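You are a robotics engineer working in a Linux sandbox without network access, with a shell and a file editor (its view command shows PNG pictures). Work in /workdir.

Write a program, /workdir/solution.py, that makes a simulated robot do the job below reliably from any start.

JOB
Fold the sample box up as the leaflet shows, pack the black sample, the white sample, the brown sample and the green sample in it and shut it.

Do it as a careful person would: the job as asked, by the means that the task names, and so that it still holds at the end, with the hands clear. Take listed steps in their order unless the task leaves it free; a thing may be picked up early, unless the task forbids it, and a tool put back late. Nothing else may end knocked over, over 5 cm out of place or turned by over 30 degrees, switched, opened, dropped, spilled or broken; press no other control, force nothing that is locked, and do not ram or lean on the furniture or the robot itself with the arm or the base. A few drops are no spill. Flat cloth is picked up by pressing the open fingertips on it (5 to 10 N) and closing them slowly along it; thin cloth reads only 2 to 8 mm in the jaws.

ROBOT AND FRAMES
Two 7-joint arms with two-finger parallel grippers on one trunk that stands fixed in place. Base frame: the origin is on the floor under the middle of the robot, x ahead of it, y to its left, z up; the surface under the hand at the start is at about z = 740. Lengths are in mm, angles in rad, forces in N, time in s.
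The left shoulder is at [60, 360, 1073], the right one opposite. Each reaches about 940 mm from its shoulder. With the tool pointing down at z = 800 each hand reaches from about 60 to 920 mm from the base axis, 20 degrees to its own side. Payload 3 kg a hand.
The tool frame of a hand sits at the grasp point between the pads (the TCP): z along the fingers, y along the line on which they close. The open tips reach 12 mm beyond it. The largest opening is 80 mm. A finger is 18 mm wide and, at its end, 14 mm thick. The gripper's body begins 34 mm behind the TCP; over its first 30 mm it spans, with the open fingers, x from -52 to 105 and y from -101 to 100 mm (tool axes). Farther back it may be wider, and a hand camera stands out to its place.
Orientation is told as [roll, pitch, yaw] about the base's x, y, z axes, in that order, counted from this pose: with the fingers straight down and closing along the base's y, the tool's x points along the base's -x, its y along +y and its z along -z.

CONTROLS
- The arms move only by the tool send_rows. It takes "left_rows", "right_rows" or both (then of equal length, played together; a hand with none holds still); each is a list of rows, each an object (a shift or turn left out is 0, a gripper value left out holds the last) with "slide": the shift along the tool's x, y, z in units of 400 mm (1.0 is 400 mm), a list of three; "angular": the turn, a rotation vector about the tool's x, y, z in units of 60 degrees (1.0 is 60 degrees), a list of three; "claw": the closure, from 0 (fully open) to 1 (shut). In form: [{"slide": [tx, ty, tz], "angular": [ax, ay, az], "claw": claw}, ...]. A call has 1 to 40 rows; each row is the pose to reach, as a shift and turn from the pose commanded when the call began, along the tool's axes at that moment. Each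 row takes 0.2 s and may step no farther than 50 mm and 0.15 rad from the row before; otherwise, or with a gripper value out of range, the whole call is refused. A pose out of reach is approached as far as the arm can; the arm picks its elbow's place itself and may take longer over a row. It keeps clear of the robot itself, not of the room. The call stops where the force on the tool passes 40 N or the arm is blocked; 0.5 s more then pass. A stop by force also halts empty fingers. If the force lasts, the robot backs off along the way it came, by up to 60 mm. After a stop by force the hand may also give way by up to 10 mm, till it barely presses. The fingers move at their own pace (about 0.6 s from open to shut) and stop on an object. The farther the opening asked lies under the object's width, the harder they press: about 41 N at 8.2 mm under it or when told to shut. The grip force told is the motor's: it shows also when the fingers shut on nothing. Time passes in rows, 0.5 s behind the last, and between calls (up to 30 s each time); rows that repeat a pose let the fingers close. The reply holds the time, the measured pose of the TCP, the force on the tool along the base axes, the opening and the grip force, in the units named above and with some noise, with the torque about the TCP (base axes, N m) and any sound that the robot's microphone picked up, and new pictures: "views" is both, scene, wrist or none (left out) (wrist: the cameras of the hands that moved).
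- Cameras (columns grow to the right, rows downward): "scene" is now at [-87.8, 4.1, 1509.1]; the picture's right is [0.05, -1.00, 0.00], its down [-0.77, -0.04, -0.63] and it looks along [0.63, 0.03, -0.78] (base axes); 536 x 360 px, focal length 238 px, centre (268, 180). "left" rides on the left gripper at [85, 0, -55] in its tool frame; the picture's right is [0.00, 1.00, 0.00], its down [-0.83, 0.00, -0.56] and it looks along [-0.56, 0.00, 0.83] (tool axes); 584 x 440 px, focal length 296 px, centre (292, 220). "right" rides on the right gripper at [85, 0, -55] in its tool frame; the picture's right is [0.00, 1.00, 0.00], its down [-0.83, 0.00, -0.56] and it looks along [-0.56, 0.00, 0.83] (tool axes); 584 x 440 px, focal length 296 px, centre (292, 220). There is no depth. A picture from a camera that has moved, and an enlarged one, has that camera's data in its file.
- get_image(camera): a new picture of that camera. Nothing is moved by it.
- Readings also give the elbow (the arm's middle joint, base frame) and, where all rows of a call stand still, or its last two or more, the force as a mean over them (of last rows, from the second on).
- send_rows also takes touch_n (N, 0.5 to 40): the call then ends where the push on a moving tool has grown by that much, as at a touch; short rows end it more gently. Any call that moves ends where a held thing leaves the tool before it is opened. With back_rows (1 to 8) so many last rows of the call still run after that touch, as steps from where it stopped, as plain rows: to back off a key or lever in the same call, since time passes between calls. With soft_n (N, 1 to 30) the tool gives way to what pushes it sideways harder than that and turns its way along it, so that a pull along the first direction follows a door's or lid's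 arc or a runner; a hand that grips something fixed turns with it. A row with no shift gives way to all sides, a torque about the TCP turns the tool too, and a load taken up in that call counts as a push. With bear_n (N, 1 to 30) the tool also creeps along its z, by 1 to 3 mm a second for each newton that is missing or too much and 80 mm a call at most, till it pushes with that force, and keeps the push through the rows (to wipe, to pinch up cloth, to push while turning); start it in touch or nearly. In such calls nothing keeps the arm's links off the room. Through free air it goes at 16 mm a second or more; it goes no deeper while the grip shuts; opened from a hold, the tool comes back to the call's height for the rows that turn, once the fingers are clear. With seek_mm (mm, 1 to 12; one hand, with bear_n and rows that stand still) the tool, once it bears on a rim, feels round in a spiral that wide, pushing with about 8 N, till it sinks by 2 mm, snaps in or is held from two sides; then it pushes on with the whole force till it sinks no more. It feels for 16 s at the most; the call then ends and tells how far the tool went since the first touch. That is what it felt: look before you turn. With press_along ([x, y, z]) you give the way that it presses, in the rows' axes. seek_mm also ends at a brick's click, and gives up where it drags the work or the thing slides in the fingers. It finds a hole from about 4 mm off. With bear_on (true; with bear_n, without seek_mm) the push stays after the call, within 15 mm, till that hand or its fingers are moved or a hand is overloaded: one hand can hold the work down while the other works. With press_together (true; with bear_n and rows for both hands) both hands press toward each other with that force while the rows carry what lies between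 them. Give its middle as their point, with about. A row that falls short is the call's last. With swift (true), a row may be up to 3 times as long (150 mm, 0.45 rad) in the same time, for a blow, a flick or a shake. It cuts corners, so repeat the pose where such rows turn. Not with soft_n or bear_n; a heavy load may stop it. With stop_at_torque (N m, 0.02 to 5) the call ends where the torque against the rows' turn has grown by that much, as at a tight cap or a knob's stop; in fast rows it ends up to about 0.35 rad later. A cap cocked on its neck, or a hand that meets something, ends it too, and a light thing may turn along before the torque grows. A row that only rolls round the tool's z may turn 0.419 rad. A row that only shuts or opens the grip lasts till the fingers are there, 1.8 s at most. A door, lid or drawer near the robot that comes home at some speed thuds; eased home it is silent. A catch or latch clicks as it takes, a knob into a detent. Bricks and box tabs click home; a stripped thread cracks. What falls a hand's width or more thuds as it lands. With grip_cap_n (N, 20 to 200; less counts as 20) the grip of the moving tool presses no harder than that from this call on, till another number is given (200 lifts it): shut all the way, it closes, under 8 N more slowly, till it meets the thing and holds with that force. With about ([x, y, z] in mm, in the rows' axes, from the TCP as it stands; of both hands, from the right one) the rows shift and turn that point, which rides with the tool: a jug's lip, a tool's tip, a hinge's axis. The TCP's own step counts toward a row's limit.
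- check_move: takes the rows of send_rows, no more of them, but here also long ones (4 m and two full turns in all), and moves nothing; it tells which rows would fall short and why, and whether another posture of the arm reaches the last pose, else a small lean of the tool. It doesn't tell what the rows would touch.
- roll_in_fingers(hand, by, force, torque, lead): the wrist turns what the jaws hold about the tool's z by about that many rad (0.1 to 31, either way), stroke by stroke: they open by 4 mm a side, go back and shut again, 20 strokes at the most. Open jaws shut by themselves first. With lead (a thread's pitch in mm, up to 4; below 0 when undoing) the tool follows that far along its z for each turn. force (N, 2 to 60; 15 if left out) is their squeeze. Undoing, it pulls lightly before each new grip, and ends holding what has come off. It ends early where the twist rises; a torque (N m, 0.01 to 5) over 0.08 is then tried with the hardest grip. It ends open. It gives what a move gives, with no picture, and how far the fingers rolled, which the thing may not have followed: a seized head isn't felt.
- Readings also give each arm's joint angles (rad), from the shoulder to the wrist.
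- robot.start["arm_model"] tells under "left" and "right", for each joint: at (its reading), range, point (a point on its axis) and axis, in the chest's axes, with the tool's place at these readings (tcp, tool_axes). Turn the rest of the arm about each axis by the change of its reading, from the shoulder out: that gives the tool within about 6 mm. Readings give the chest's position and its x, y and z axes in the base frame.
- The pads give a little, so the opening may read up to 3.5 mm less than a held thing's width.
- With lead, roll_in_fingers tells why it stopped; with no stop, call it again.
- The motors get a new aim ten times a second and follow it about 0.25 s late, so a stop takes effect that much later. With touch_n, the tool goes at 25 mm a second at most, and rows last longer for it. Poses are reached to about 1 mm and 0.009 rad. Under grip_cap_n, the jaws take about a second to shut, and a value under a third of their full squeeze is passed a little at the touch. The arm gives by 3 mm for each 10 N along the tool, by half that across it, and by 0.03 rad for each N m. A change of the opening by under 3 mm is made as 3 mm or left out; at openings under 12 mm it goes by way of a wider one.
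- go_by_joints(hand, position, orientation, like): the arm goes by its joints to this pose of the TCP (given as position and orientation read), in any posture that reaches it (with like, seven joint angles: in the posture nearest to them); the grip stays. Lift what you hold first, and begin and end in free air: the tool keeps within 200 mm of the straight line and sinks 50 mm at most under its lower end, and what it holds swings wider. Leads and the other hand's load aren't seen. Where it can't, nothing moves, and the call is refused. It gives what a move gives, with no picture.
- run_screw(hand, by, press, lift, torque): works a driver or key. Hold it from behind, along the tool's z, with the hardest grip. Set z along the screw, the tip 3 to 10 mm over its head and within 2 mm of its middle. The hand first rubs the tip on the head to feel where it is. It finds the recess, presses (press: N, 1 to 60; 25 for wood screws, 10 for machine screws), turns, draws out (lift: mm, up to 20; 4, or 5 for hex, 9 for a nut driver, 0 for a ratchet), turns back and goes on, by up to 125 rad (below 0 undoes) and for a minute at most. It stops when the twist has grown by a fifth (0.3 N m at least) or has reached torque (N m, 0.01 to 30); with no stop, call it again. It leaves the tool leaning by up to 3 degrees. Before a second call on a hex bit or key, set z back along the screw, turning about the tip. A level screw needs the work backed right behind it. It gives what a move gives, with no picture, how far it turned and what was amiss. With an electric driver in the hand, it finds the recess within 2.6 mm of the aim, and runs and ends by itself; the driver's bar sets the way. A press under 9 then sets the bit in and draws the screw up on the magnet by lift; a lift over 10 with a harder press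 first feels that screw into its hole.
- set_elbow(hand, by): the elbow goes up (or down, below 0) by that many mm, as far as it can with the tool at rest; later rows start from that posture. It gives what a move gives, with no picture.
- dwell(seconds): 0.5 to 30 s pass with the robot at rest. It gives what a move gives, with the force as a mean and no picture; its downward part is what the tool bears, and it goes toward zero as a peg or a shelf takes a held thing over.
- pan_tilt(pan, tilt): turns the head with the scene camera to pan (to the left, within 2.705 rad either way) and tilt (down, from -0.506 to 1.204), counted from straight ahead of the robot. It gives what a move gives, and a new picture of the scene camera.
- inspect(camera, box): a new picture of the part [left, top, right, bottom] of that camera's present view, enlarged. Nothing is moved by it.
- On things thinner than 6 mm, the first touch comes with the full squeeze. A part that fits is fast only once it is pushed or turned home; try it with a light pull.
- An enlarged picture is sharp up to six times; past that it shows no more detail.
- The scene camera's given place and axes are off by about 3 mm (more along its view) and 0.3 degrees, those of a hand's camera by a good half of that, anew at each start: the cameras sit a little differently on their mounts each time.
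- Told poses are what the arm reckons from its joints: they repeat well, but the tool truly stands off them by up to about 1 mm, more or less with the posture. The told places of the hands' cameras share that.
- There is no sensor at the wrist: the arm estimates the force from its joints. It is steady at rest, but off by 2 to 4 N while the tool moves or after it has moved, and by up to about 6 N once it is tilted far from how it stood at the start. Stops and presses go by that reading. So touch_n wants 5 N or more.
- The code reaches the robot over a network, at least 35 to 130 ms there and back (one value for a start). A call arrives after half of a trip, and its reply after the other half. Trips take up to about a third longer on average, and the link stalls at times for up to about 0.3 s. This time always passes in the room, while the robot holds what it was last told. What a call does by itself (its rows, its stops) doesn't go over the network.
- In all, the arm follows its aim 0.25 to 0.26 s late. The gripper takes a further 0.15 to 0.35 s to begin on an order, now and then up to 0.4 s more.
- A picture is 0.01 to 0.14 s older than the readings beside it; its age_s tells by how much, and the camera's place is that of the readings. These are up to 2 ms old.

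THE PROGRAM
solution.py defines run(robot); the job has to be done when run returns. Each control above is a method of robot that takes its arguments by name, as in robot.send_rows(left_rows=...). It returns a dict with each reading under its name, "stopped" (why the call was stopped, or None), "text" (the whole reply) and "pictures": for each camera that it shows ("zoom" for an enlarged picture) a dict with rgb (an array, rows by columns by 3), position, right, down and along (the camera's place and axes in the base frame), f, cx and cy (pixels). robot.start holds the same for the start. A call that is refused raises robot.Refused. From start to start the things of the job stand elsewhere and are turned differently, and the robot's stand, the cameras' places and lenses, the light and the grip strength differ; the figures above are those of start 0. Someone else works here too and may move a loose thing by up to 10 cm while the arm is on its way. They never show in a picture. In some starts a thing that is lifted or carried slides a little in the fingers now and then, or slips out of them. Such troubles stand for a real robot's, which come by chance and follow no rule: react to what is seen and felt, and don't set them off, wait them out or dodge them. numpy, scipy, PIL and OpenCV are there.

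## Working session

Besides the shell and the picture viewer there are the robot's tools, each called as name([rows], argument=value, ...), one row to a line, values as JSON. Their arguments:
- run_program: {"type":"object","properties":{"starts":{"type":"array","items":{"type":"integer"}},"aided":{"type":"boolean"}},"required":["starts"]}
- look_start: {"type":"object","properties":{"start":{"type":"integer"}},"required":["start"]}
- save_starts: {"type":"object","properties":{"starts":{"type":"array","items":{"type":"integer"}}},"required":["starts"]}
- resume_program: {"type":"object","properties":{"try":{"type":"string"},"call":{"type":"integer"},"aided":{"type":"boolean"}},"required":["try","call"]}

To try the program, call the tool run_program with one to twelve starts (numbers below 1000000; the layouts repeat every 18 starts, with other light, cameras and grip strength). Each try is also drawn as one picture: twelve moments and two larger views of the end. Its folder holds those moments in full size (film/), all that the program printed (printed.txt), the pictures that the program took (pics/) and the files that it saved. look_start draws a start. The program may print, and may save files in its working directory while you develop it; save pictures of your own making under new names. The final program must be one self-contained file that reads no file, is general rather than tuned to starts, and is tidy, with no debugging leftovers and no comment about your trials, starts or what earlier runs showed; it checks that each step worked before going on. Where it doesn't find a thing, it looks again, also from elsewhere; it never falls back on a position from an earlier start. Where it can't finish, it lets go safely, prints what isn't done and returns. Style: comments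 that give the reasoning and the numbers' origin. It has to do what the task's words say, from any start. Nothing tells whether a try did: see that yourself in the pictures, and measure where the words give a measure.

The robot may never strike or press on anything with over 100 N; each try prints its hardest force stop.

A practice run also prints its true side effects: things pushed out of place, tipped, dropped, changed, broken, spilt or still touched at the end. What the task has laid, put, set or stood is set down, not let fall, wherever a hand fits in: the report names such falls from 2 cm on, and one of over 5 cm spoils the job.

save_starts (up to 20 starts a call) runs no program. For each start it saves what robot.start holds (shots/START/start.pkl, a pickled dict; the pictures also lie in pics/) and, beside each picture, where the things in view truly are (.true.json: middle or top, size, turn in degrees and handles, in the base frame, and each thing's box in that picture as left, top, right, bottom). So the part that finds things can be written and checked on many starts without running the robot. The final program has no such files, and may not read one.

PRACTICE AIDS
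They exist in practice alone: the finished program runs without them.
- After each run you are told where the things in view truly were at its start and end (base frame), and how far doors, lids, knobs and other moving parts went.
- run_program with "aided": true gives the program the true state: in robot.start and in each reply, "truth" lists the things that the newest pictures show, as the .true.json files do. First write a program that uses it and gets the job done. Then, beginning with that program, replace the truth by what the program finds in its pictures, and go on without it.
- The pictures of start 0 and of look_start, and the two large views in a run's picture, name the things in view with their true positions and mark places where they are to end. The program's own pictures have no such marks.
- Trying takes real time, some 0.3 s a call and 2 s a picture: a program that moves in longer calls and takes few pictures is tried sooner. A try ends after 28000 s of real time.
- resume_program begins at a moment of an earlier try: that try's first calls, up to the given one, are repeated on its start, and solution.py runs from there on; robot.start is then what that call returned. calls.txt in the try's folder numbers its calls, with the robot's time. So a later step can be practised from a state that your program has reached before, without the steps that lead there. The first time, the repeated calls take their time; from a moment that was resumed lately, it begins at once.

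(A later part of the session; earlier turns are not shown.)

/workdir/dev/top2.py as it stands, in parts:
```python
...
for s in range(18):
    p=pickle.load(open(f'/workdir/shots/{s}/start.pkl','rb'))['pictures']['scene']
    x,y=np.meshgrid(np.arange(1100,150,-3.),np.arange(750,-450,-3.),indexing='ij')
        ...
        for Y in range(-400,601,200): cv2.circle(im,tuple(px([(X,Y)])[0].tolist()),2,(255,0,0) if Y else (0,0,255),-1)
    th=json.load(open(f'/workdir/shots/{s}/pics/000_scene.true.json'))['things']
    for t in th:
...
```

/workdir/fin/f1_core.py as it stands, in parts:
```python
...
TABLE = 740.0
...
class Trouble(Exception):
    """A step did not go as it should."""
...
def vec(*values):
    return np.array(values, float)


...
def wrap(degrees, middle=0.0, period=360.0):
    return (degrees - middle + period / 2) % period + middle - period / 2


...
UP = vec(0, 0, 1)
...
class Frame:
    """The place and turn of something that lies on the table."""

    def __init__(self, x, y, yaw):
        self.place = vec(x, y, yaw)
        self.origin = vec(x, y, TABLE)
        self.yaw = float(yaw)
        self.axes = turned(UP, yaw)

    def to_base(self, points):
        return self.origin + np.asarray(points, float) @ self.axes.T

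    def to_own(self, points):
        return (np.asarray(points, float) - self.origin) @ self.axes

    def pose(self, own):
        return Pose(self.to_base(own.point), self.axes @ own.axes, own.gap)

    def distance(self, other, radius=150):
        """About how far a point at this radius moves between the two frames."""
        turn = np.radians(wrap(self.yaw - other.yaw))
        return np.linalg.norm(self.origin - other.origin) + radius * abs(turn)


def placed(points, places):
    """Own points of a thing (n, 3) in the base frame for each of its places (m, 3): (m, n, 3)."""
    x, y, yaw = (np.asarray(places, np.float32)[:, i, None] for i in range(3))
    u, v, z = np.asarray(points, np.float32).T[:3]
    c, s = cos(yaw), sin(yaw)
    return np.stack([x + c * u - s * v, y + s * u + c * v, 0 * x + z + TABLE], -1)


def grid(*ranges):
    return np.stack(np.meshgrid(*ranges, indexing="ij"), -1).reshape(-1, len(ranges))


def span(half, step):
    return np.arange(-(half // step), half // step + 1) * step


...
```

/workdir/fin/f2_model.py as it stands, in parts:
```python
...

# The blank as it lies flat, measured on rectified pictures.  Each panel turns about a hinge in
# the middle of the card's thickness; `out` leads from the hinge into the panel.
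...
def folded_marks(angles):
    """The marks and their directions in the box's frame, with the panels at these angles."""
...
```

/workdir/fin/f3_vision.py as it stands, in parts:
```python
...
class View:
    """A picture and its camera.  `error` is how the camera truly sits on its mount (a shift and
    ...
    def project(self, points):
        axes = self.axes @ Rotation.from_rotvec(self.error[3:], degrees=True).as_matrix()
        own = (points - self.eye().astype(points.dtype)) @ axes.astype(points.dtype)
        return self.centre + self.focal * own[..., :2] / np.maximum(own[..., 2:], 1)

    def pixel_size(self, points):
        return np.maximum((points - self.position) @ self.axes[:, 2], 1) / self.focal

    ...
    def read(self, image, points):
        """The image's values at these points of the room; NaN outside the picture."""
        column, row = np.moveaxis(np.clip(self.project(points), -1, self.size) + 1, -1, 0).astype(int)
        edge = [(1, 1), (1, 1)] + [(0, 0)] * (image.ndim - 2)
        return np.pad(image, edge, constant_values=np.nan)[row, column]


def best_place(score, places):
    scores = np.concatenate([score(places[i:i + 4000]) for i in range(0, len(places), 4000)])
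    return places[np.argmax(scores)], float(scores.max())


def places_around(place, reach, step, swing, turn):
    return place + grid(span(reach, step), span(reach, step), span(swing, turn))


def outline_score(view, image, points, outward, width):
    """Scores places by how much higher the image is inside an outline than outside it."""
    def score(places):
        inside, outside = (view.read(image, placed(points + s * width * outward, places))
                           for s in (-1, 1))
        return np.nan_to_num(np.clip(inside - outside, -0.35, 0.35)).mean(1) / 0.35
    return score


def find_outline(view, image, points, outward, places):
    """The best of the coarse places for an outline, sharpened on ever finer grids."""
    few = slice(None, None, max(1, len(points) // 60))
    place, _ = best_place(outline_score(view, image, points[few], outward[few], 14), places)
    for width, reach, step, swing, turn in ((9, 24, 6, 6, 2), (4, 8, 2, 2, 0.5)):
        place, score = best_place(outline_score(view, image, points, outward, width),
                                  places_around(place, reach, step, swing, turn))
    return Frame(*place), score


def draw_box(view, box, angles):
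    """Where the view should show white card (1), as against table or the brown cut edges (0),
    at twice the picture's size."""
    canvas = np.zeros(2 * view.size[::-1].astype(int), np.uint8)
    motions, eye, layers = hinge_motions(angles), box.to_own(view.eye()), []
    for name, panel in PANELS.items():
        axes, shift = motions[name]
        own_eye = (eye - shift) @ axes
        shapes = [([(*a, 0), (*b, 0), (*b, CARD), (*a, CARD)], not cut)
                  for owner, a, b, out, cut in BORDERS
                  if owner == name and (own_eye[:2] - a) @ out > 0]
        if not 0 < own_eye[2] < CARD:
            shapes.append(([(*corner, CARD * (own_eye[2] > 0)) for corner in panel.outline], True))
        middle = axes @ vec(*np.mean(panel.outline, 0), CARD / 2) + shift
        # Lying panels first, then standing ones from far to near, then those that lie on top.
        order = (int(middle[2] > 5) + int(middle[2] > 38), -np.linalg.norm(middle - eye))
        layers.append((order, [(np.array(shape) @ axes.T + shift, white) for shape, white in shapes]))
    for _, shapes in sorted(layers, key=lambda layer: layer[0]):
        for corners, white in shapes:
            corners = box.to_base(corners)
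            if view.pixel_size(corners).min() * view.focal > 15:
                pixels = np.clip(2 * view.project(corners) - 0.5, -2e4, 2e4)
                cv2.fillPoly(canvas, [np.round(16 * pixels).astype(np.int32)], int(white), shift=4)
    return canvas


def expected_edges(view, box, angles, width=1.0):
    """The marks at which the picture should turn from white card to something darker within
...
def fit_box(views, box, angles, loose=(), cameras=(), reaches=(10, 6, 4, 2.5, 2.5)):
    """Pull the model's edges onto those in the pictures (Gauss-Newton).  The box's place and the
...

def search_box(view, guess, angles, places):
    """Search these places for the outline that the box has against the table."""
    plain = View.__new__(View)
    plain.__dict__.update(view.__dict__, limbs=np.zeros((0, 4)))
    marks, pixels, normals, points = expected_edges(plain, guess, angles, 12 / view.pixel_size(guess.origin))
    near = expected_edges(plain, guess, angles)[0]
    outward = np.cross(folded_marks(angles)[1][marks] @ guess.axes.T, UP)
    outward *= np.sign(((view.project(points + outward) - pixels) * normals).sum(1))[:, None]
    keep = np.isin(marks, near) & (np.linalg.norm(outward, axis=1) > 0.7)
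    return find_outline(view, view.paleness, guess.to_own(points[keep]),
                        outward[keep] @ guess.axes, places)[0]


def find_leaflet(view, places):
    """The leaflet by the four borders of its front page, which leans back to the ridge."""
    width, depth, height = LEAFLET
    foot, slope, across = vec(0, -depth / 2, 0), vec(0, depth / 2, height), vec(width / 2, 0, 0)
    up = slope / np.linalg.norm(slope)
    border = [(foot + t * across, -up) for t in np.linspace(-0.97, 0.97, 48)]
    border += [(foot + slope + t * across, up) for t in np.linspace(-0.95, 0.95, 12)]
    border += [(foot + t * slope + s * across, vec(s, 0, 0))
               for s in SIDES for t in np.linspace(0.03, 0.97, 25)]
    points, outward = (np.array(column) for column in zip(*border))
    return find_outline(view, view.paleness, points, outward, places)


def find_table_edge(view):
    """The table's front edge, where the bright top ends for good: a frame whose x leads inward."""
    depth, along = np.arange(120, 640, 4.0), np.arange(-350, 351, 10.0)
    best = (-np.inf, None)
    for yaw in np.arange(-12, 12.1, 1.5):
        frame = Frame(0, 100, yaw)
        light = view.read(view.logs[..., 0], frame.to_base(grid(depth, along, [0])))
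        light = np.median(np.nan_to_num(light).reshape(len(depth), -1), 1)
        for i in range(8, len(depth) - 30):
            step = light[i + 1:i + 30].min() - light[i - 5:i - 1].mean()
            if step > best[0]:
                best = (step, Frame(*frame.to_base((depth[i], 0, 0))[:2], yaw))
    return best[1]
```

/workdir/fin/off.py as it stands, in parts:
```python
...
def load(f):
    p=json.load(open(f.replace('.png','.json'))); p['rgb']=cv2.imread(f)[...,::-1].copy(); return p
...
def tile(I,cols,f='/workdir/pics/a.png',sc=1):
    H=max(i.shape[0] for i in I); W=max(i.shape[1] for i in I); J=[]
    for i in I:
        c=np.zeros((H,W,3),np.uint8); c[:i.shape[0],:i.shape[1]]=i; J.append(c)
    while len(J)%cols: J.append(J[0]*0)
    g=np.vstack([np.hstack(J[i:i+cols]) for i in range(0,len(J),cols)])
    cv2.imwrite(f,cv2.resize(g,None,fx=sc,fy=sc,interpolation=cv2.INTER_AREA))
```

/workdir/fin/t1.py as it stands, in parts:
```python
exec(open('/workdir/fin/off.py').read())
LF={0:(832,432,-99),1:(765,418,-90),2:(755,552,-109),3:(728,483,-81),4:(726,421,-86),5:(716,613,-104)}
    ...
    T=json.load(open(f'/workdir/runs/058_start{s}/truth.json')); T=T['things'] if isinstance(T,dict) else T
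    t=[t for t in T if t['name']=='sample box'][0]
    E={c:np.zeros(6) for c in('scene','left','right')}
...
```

View /workdir/pics/a.png

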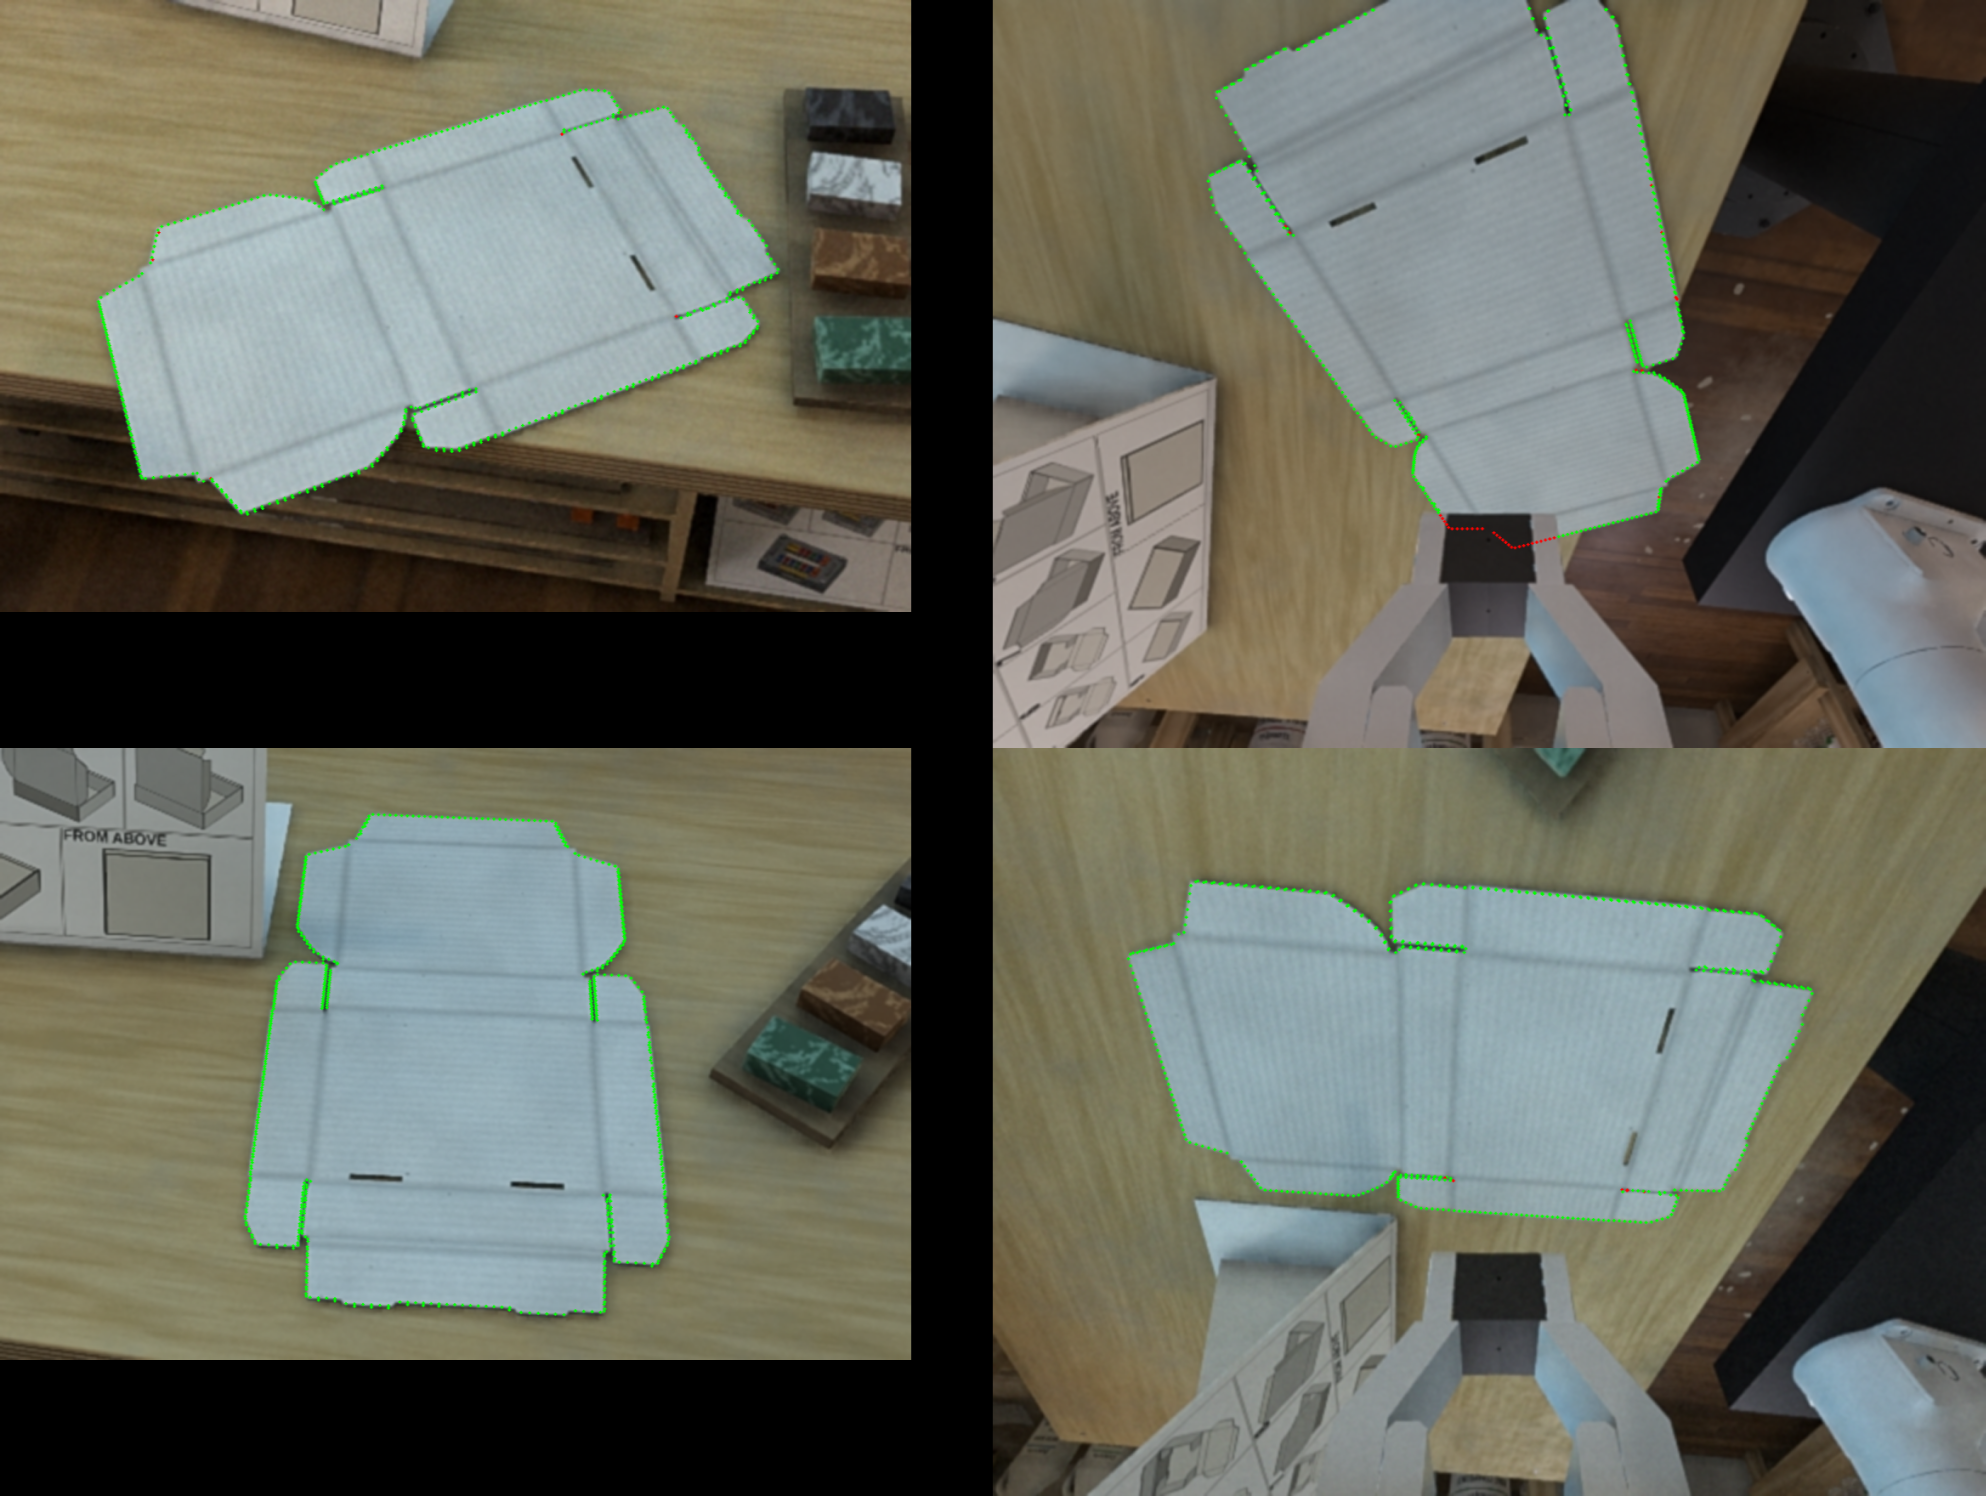

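```bash
cd /workdir/fin && cat > t2.py <<'E'
exec(open('/workdir/fin/off.py').read())
import pickle
A=[]
for s in range(18):
    p=pickle.load(open(f'/workdir/shots/{s}/start.pkl','rb'))['pictures']['scene']
    v=View(p,'scene',np.zeros(6))
    depth, along = np.arange(160, 640, 4.0), np.arange(-350, 351, 10.0)
    best=None
    for yaw in np.arange(-6,6.1,1.5):
        L=np.nanmedian(v.read(v.logs[...,0],Frame(0,100,yaw).to_base(grid(depth,along,[0]))).reshape(len(depth),-1),1)
        k=(np.diff(L)**2).sum()
        if best is None or k>best[0]: best=(k,yaw,L)
    L=best[2]; lev=np.median(L[depth>450]); i=np.flatnonzero(L<lev-0.3).max()
    print(s,best[1],depth[i],' '.join('%d'%(100*(x-lev)) for x in L[i-8:i+8]),'| min behind %.2f'%(L[i+4:].min()-lev))
    T=json.load(open(f'/workdir/shots/{s}/pics/000_scene.true.json'))['things']
    S=[t for t in T if t['name']=='sample']
    c=np.mean([t['centre'] for t in S],0)
    wood=np.nanmedian(v.read(v.logs,grid(c[0]+span(200,10),c[1]+span(200,10),[740.])),0)
    rows=[]
    for t,col in zip(S,'kcrg'):
        F=Frame(*t['centre'][:2],t['yaw']); rows.append(np.median(v.read(v.logs,F.to_base(grid(span(28,4),span(16,4),[32]))),0)-wood)
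    F=Frame(c[0],c[1],np.mean([t['yaw'] for t in S])); rows.append(np.median(v.read(v.logs,F.to_base(grid((-44,44),span(140,10),[12]))),0)-wood)
    t=[t for t in T if t['name']=='sample box'][0]; F=Frame(*t['centre'][:2],t['yaw']); rows.append(np.median(v.read(v.logs,F.to_base(grid(span(80,10),span(60,10),[3]))),0)-wood)
    A.append([(r[1],r[0]-r[1],r[2]-r[1]) for r in rows])
A=np.array(A); np.set_printoptions(precision=2)
for i,n in enumerate(COLOURS+('board','card')): print(n,np.median(A[:,i],0),A[:,i].min(0),A[:,i].max(0))
E
python3 t2.py
```

```text
0 0.0 336.0 -46 -63 -71 -74 -73 -62 -51 -48 -33 -18 -8 -4 -4 -4 -6 -5 | min behind -0.06
1 0.0 284.0 -148 -148 -132 -105 -72 -69 -71 -71 -52 -10 0 0 0 0 0 0 | min behind -0.03
2 0.0 236.0 -33 -39 -29 -31 -49 -61 -56 -44 -38 -29 -4 3 4 6 7 7 | min behind -0.10
3 -1.5 292.0 -110 -103 -85 -56 -49 -55 -58 -55 -44 -18 -14 -17 -19 -21 -19 -20 | min behind -0.21
4 -1.5 288.0 -126 -132 -127 -89 -57 -59 -59 -65 -56 -15 0 1 -2 -2 -1 0 | min behind -0.12
5 0.0 244.0 -95 -96 -112 -133 -131 -104 -91 -87 -66 -22 -9 -9 -8 -9 -11 -11 | min behind -0.12
6 0.0 388.0 -88 -88 -88 -78 -49 -40 -35 -34 -31 -10 -1 0 2 1 0 0 | min behind -0.05
7 0.0 384.0 -106 -106 -104 -93 -65 -49 -48 -50 -37 -8 4 4 3 0 0 0 | min behind -0.05
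8 0.0 288.0 -105 -101 -80 -63 -59 -64 -66 -64 -50 -24 -9 -8 -8 -8 -9 -9 | min behind -0.12
9 0.0 292.0 -140 -139 -136 -111 -82 -80 -83 -77 -61 -19 -3 -2 -4 -5 -4 -3 | min behind -0.10
10 0.0 340.0 -50 -55 -61 -79 -71 -57 -48 -45 -39 -19 -4 -3 -3 -2 -3 -4 | min behind -0.11
11 0.0 332.0 -55 -59 -73 -87 -81 -60 -51 -47 -39 -20 -3 2 3 2 2 1 | min behind -0.05
12 0.0 240.0 -97 -88 -89 -92 -97 -76 -66 -59 -30 -2 5 4 3 1 1 2 | min behind -0.17
13 0.0 292.0 -100 -100 -90 -57 -46 -57 -55 -56 -49 -22 -1 0 -3 -5 -5 -5 | min behind -0.11
14 0.0 348.0 -79 -95 -108 -103 -82 -60 -58 -55 -45 -11 2 1 1 0 0 0 | min behind -0.04
15 0.0 288.0 -91 -85 -74 -54 -55 -53 -46 -44 -31 -9 2 4 2 1 0 2 | min behind -0.04
16 0.0 236.0 -84 -70 -69 -89 -102 -77 -71 -66 -32 -6 -6 0 0 1 1 2 | min behind -0.08
17 0.0 292.0 -127 -123 -108 -74 -78 -80 -76 -68 -33 -3 7 6 4 4 2 3 | min behind -0.07
black [-0.91 -0.11  0.26] [-1.15 -0.15  0.22] [-0.56 -0.04  0.32]
white [ 0.29 -0.13  0.26] [ 0.25 -0.14  0.23] [ 0.37 -0.11  0.28]
brown [-0.52  0.19 -0.1 ] [-0.59  0.16 -0.15] [-0.4   0.21 -0.05]
green [-0.33 -0.47  0.09] [-0.41 -0.51  0.07] [-0.15 -0.26  0.15]
board [-0.53 -0.01  0.03] [-0.61 -0.07 -0.05] [-0.29  0.03  0.05]
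card [ 0.38 -0.15  0.25] [ 0.33 -0.18  0.22] [ 0.5  -0.08  0.3 ]
```

```bash
cd /workdir/fin && python3 - <<'E'
s=open('f1_core.py').read()
s=s.replace('''    """The place and turn of something that lies on the table."""

    def __init__(self, x, y, yaw):
        self.place = vec(x, y, yaw)
        self.origin = vec(x, y, TABLE)
''','''    """The place and turn of something that lies on the table, or `height` above it."""

    def __init__(self, x, y, yaw, height=0.0):
        self.place = vec(x, y, yaw)
        self.origin = vec(x, y, TABLE + height)
''')
open('f1_core.py','w').write(s)
s=open('f3_vision.py').read()
a=s.index('def outline_score'); b=s.index('def draw_box')
s=s[:a]+'''def outline_score(view, image, points, outward, width):
    """Scores places from 0 to 1 by how much higher the image is inside an outline than outside.
    The pairs of points lie at mixed distances up to `width`, which gives the score a peak."""
    apart = outward * width * np.resize((1, 0.4, 0.7, 0.2), len(points))[:, None]

    def score(places):
        inside, outside = (view.read(image, placed(points + s * apart, places)) for s in (-1, 1))
        return np.nan_to_num(np.clip(inside - outside, -0.3, 0.3)).mean(1) / 0.3
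    return score


def find_outline(view, points, outward, places):
    """The best of the coarse places for a white outline, sharpened on finer grids."""
    few = slice(None, None, max(1, len(points) // 60))
    place, _ = best_place(outline_score(view, view.paleness, points[few], outward[few], 24), places)
    for width, reach, step, swing, turn in ((14, 30, 6, 8, 2), (8, 8, 2, 2, 0.5)):
        place, score = best_place(outline_score(view, view.paleness, points, outward, width),
                                  places_around(place, reach, step, swing, turn))
    return Frame(*place), score


'''+s[b:]
a=s.index('def search_box')
s=s[:a]+'''def search_box(view, guess, angles, places):
    """Search these places for the outline that the box would show against the table at `guess`."""
    marks, pixels, normals, points = expected_edges(view, guess, angles,
                                                    12 / view.pixel_size(guess.origin))
    outward = np.cross(folded_marks(angles)[1][marks] @ guess.axes.T, UP)
    outward *= np.sign(((view.project(points + outward) - pixels) * normals).sum(1))[:, None]
    keep = (np.isin(marks, expected_edges(view, guess, angles)[0])
            & (np.linalg.norm(outward, axis=1) > 0.7))
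    return find_outline(view, guess.to_own(points[keep]), outward[keep] @ guess.axes, places)[0]


def find_leaflet(view, places):
    """The leaflet by the borders of its two pages, which lean together from the table up."""
    width, depth, height = LEAFLET
    across, ridge = vec(width / 2, 0, 0), vec(0, 0, height)
    front, back = vec(0, -depth / 2, 0), vec(0, depth / 2, 0)
    up = (ridge - front) / np.linalg.norm(ridge - front)
    border = [(front + t * across, -up) for t in np.linspace(-0.99, 0.99, 60)]
    border += [(ridge + t * across, up) for t in np.linspace(-0.95, 0.95, 12)]
    border += [(foot + t * (ridge - foot) + s * across, vec(s, 0, 0))
               for foot in (front, back) for s in SIDES for t in np.linspace(0.02, 0.98, 25)]
    return find_outline(view, *(np.array(column) for column in zip(*border)), places)


def find_table_edge(view, inside):
    """The table's front edge as a frame whose x leads inward.  Coming from `inside`, it is the
    first line at which the brightness falls by a fifth: the top's front face is in shade."""
    depths, along = np.arange(inside, 100, -4.0), span(350, 10)
    profiles = {}
    for yaw in span(9, 1.5):
        light = view.read(view.logs[..., 0], Frame(0, 100, yaw).to_base(grid(depths, along, [0])))
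        profiles[yaw] = np.percentile(np.nan_to_num(light).reshape(len(depths), -1), 40, axis=1)
    yaw = max(profiles, key=lambda key: (np.diff(profiles[key]) ** 2).sum())
    falls = np.flatnonzero(profiles[yaw][:-4] - profiles[yaw][4:] > 0.22)
    if not len(falls):
        raise Trouble("the table's edge is not to be seen")
    return Frame(*Frame(0, 100, yaw).to_base((depths[falls[0] + 3], 0, 0))[:2], yaw)


def colour_maps(view, wood):
    """How much each pixel looks like each sample, from 0 to 1.  Colours count relative to the
    table's wood, which takes out the light's and the camera's cast; each ramp lies between the
    sample's own value and that of the board, the wood or the card."""
    red, green, blue = np.moveaxis(view.logs - wood, -1, 0)

    def ramp(value, none, full):
        return np.clip((value - none) / (full - none), 0, 1)

    greenish = ramp(green - red, 0.2, 0.36)
    neutral = ramp(blue - green, 0.08, 0.2) * (1 - greenish)
    return {"black": neutral * ramp(green, -0.15, -0.55), "white": neutral * ramp(green, -0.7, -0.3),
            "brown": ramp(red - blue, 0.06, 0.22) * ramp(green, 0, -0.3), "green": greenish}


def top_points(height):
    return grid(span(27, 13.5), span(14, 14), [height + SAMPLE[2]])


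def find_board(view, maps, colours, places):
    """The board by the row of samples that lies on it."""
    slots = {colour: top_points(BOARD[2])[::2] + (0, (COLOURS.index(colour) - 1.5) * SAMPLE_PITCH, 0)
             for colour in colours}

    def score(candidates):
        return sum(np.nan_to_num(view.read(maps[colour], placed(points, candidates))).mean(1)
                   for colour, points in slots.items()) / len(slots)

    place, _ = best_place(score, places)
    place, best = best_place(score, places_around(place, 16, 4, 8, 2))
    return Frame(*place), best


def find_sample(view, likeness, height, places):
    """A sample that lies flat at this height: first as a patch of its colour, then by its outline.
    Returns its frame and a score from 0 to 1."""
    around = grid(span(56, 14), span(44, 22), [height + SAMPLE[2] / 2])
    around = around[(np.abs(around[:, :2]) > SAMPLE[:2] / 2 + 18).any(1)]

    def patch(candidates):
        inside, outside = (np.nan_to_num(view.read(likeness, placed(points, candidates))).mean(1)
                           for points in (top_points(height), around))
        return inside - outside

    place, _ = best_place(patch, places)
    for width, reach, step, swing, turn in ((10, 12, 3, 25, 5), (4, 3, 0.75, 4, 1)):
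        eye = Frame(*place).to_own(view.eye())
        # A face that is turned to the camera ends at its foot, the others at the top's rim.
        border = [(out * SAMPLE / 2 + t * np.cross(UP, out) * SAMPLE
                   + UP * (height + SAMPLE[2] * (eye @ out < 30)), out)
                  for out in (vec(1, 0, 0), vec(-1, 0, 0), vec(0, 1, 0), vec(0, -1, 0))
                  for t in np.linspace(-0.4, 0.4, 24)]
        points, outward = (np.array(column) for column in zip(*border))
        place, score = best_place(outline_score(view, 0.3 * likeness, points, outward, width),
                                  places_around(place, reach, step, swing, turn))
    return Frame(*place, height), score
'''
open('f3_vision.py','w').write(s)
E
cat > t1.py <<'E'
exec(open('/workdir/fin/off.py').read())
LF={0:(832,432,-99),1:(765,418,-90),2:(755,552,-109),3:(728,483,-81),4:(726,421,-86),5:(716,613,-104)}
I=[]
for s in range(6):
    fs=sorted(f for f in glob.glob(f'/workdir/runs/058_start{s}/pics/*.png') if '/000' not in f)
    T=json.load(open(f'/workdir/runs/058_start{s}/truth.json')); T=T['things'] if isinstance(T,dict) else T
    t=[t for t in T if t['name']=='sample box'][0]
    E={c:np.zeros(6) for c in('scene','left','right')}
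    V=[View(load(f),c,E[c]) for f,c in zip(fs,['scene']*4+['left']*2+['right']*2)]
    t0=time.time()
    B=search_box(V[0],Frame(500,100,-90),{},grid(np.arange(300,800,16),np.arange(-350,550,16),np.arange(-180,180,6)))
    B1,_,q=fit_box([V[2]],B,{})
    B2,_,q2=fit_box([V[2]]+V[4:],B1,{},cameras=('scene','left','right'),reaches=(12,8,5,3,2.5,2.5))
    print(s,B.place-B1.place,B2.place-(*t['centre'][:2],t['yaw']),end=' ')
    L,sc=find_leaflet(V[0],grid(np.arange(450,1100,16),np.arange(-600,900,16),np.arange(-135,-44,5)))
    print('leaflet',L.place-LF[s],round(sc,2),'edge',find_table_edge(V[0],B2.place[0]-80).place)
    wood=np.nanmedian(V[0].read(V[0].logs,grid(np.arange(400,900,10),np.arange(-400,400,10),[TABLE])),0)
    M=colour_maps(V[0],wood)
    Bd,sc=find_board(V[0],M,COLOURS,grid(np.arange(300,900,16),np.arange(-600,600,16),np.arange(-180,180,8)))
    S=[t for t in T if t['name']=='sample']; c=np.mean([t['centre'] for t in S],0)
    print('    board',Bd.place[:2]-c[:2],wrap(Bd.yaw-np.mean([t['yaw'] for t in S]),0,180),round(sc,2),end=' | ')
    M=colour_maps(V[3],wood)
    for i,(col,t) in enumerate(zip(COLOURS,S)):
        F,sc=find_sample(V[3],M[col],12,places_around(Frame(*Bd.to_base((0,(i-1.5)*78,0))[:2],Bd.yaw).place,120,6,90,15))
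        print(F.place[:2]-t['centre'][:2],round(wrap(F.yaw-t['yaw'],0,180),1),round(sc,2),end=' ')
    print(round(time.time()-t0,1))
    if s in(0,4,5): I.append((255*np.stack([M['black']+M['white'],M['green']+M['white'],M['brown']+M['white']],-1).clip(0,1)).astype(np.uint8))
tile(I,3)
E
python3 t1.py
```

```text
0 [-2.8  1.3 -0. ] [-1.3 -1.4 -0.1] leaflet [ -4.  -18.   -0.5] 0.38 edge [341.7 100.    0. ]
    board [-9.  2.] 0.5 0.98 | [-1.8 -0.3] -3.0 0.55 [-1.6 -0.3] -1.0 0.7 [-2.2 -0.2] 0.0 0.72 [-0.5  0.6] 1.0 0.66 2.0
1 [-1.1 -0.5 -0.1] [ 1.4  0.2 -0. ] leaflet [  3. -12.   0.] 0.38 edge [292.4 100.    0. ]
    board [-0.8  2.5] -0.5 0.99 | [-0.3  0.5] 0.0 0.59 [17.6 -6.3] 0.0 0.55 [-16.4  -6.7] -89.0 0.39 [0.6 0.8] 2.0 0.77 1.7
2 [-1.1 -0.7 -0.3] [ 0.4 -0.4 -0.4] leaflet [-133.  -48.   63.] 0.19 edge [243.3 106.4   1.5]
    board [-8.2 -1. ] -2.5 1.0 | [-0.5 -1.2] -1.0 0.58 [-0.4  0.3] -1.0 0.76 [  4.7 -12. ] -88.0 0.35 [-1.5 -0.1] -2.0 0.64 1.7
3 [-0.5 -0.5  0.1] [-0.3 -0.   0.3] leaflet [  4. -11.   0.] 0.37 edge [291.7 100.    0. ]
    board [-10.5   2.2] 0.5 0.93 | [-1.5 -0.8] 0.0 0.65 [-1.6  0.2] -2.0 0.72 [-1.4  0.3] 3.0 0.76 [-0.7 -0.4] 1.0 0.9 1.8
4 [-0.8 -1.1  0.1] [ 2.8 -1.1  0.4] leaflet [ 4. -9. -1.] 0.42 edge [294.8 100.    0. ]
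    board [-3.5  3. ] 0.5 0.99 | [2.5 3.5] 0.0 0.59 [3.1 0.3] 1.0 0.52 [-2.6 16.9] -90.0 0.42 [-3.5 16. ] -88.0 0.45 1.8
5 [-0.5 -0.6  0.9] [ 2. -1. -0.] leaflet [-262. -445.   61.] 0.2 edge [245. 100.   0.]
    board [-1.   1.5] -1.5 0.99 | [ 2.5 -3.2] 1.0 0.58 [ 1.9 -1.8] -1.0 0.7 [ 0.6 -1.9] -2.0 0.7 [ 0.8 -2.1] 0.0 0.71 1.8
```

View /workdir/pics/a.png

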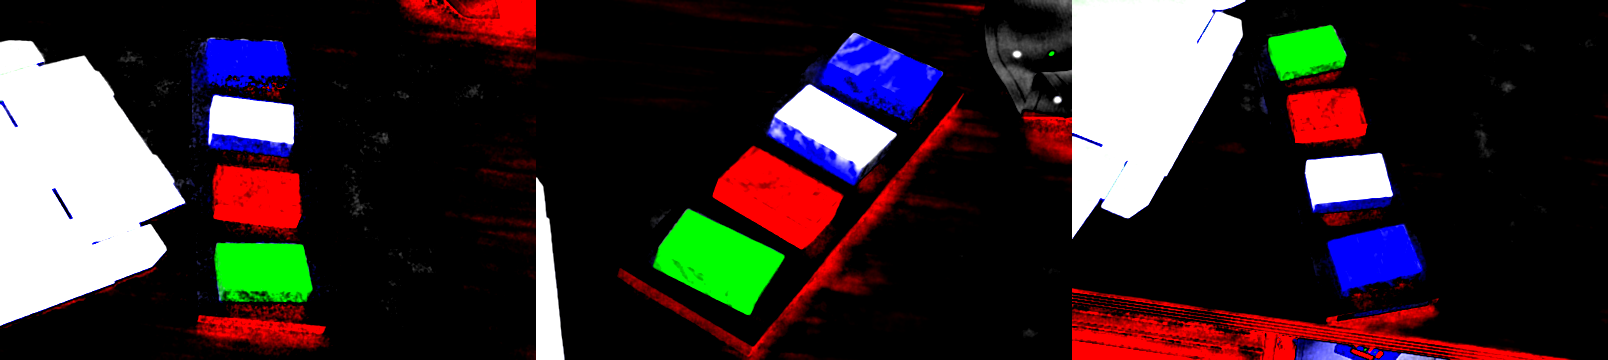

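```bash
cd /workdir/fin && cat > t3.py <<'E'
exec(open('/workdir/fin/off.py').read())
LF={0:(832,432,-99),1:(765,418,-90),2:(755,552,-109),3:(728,483,-81),4:(726,421,-86),5:(716,613,-104)}
I=[]
for s in (0,2,4,5):
    v=View(load(f'/workdir/runs/058_start{s}/pics/006_scene.png'),'scene',np.zeros(6)); F=Frame(*LF[s])
    im=cv2.resize(load(f'/workdir/runs/058_start{s}/pics/006_scene.png')['rgb'][...,::-1],None,fx=3,fy=3,interpolation=cv2.INTER_CUBIC)
    for d in(-96.5,96.5):
        q=v.project(F.to_base([(-210,d,0),(210,d,0),(210,0,265),(-210,0,265)]))*3
        cv2.polylines(im,[q.astype(np.int32)],True,(0,0,255) if d<0 else (255,0,0),1)
    I.append(im[150:600,150:850])
tile(I,2)
E
python3 t3.py
```

```text
Traceback (most recent call last):
  File "/workdir/fin/t3.py", line 5, in <module>
    v=View(load(f'/workdir/runs/058_start{s}/pics/006_scene.png'),'scene',np.zeros(6)); F=Frame(*LF[s])
           ~~~~^^^^^^^^^^^^^^^^^^^^^^^^^^^^^^^^^^^^^^^^^^^^^^^^^^
  File "<string>", line 6, in load
FileNotFoundError: [Errno 2] No such file or directory: '/workdir/runs/058_start2/pics/006_scene.json'
```

View /workdir/pics/a.png

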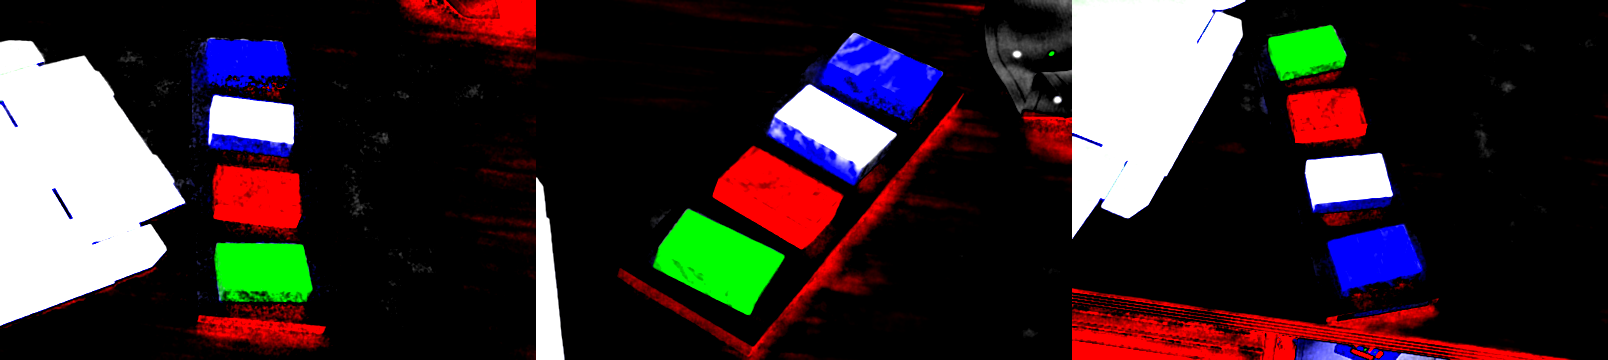

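```bash
cd /workdir/fin && sed -i "s#f'/workdir/runs/058_start{s}/pics/006_scene.png'#sorted(glob.glob(f'/workdir/runs/058_start{s}/pics/*scene.png'))[1]#g" t3.py && python3 t3.py && echo ok
```

```text
ok
```

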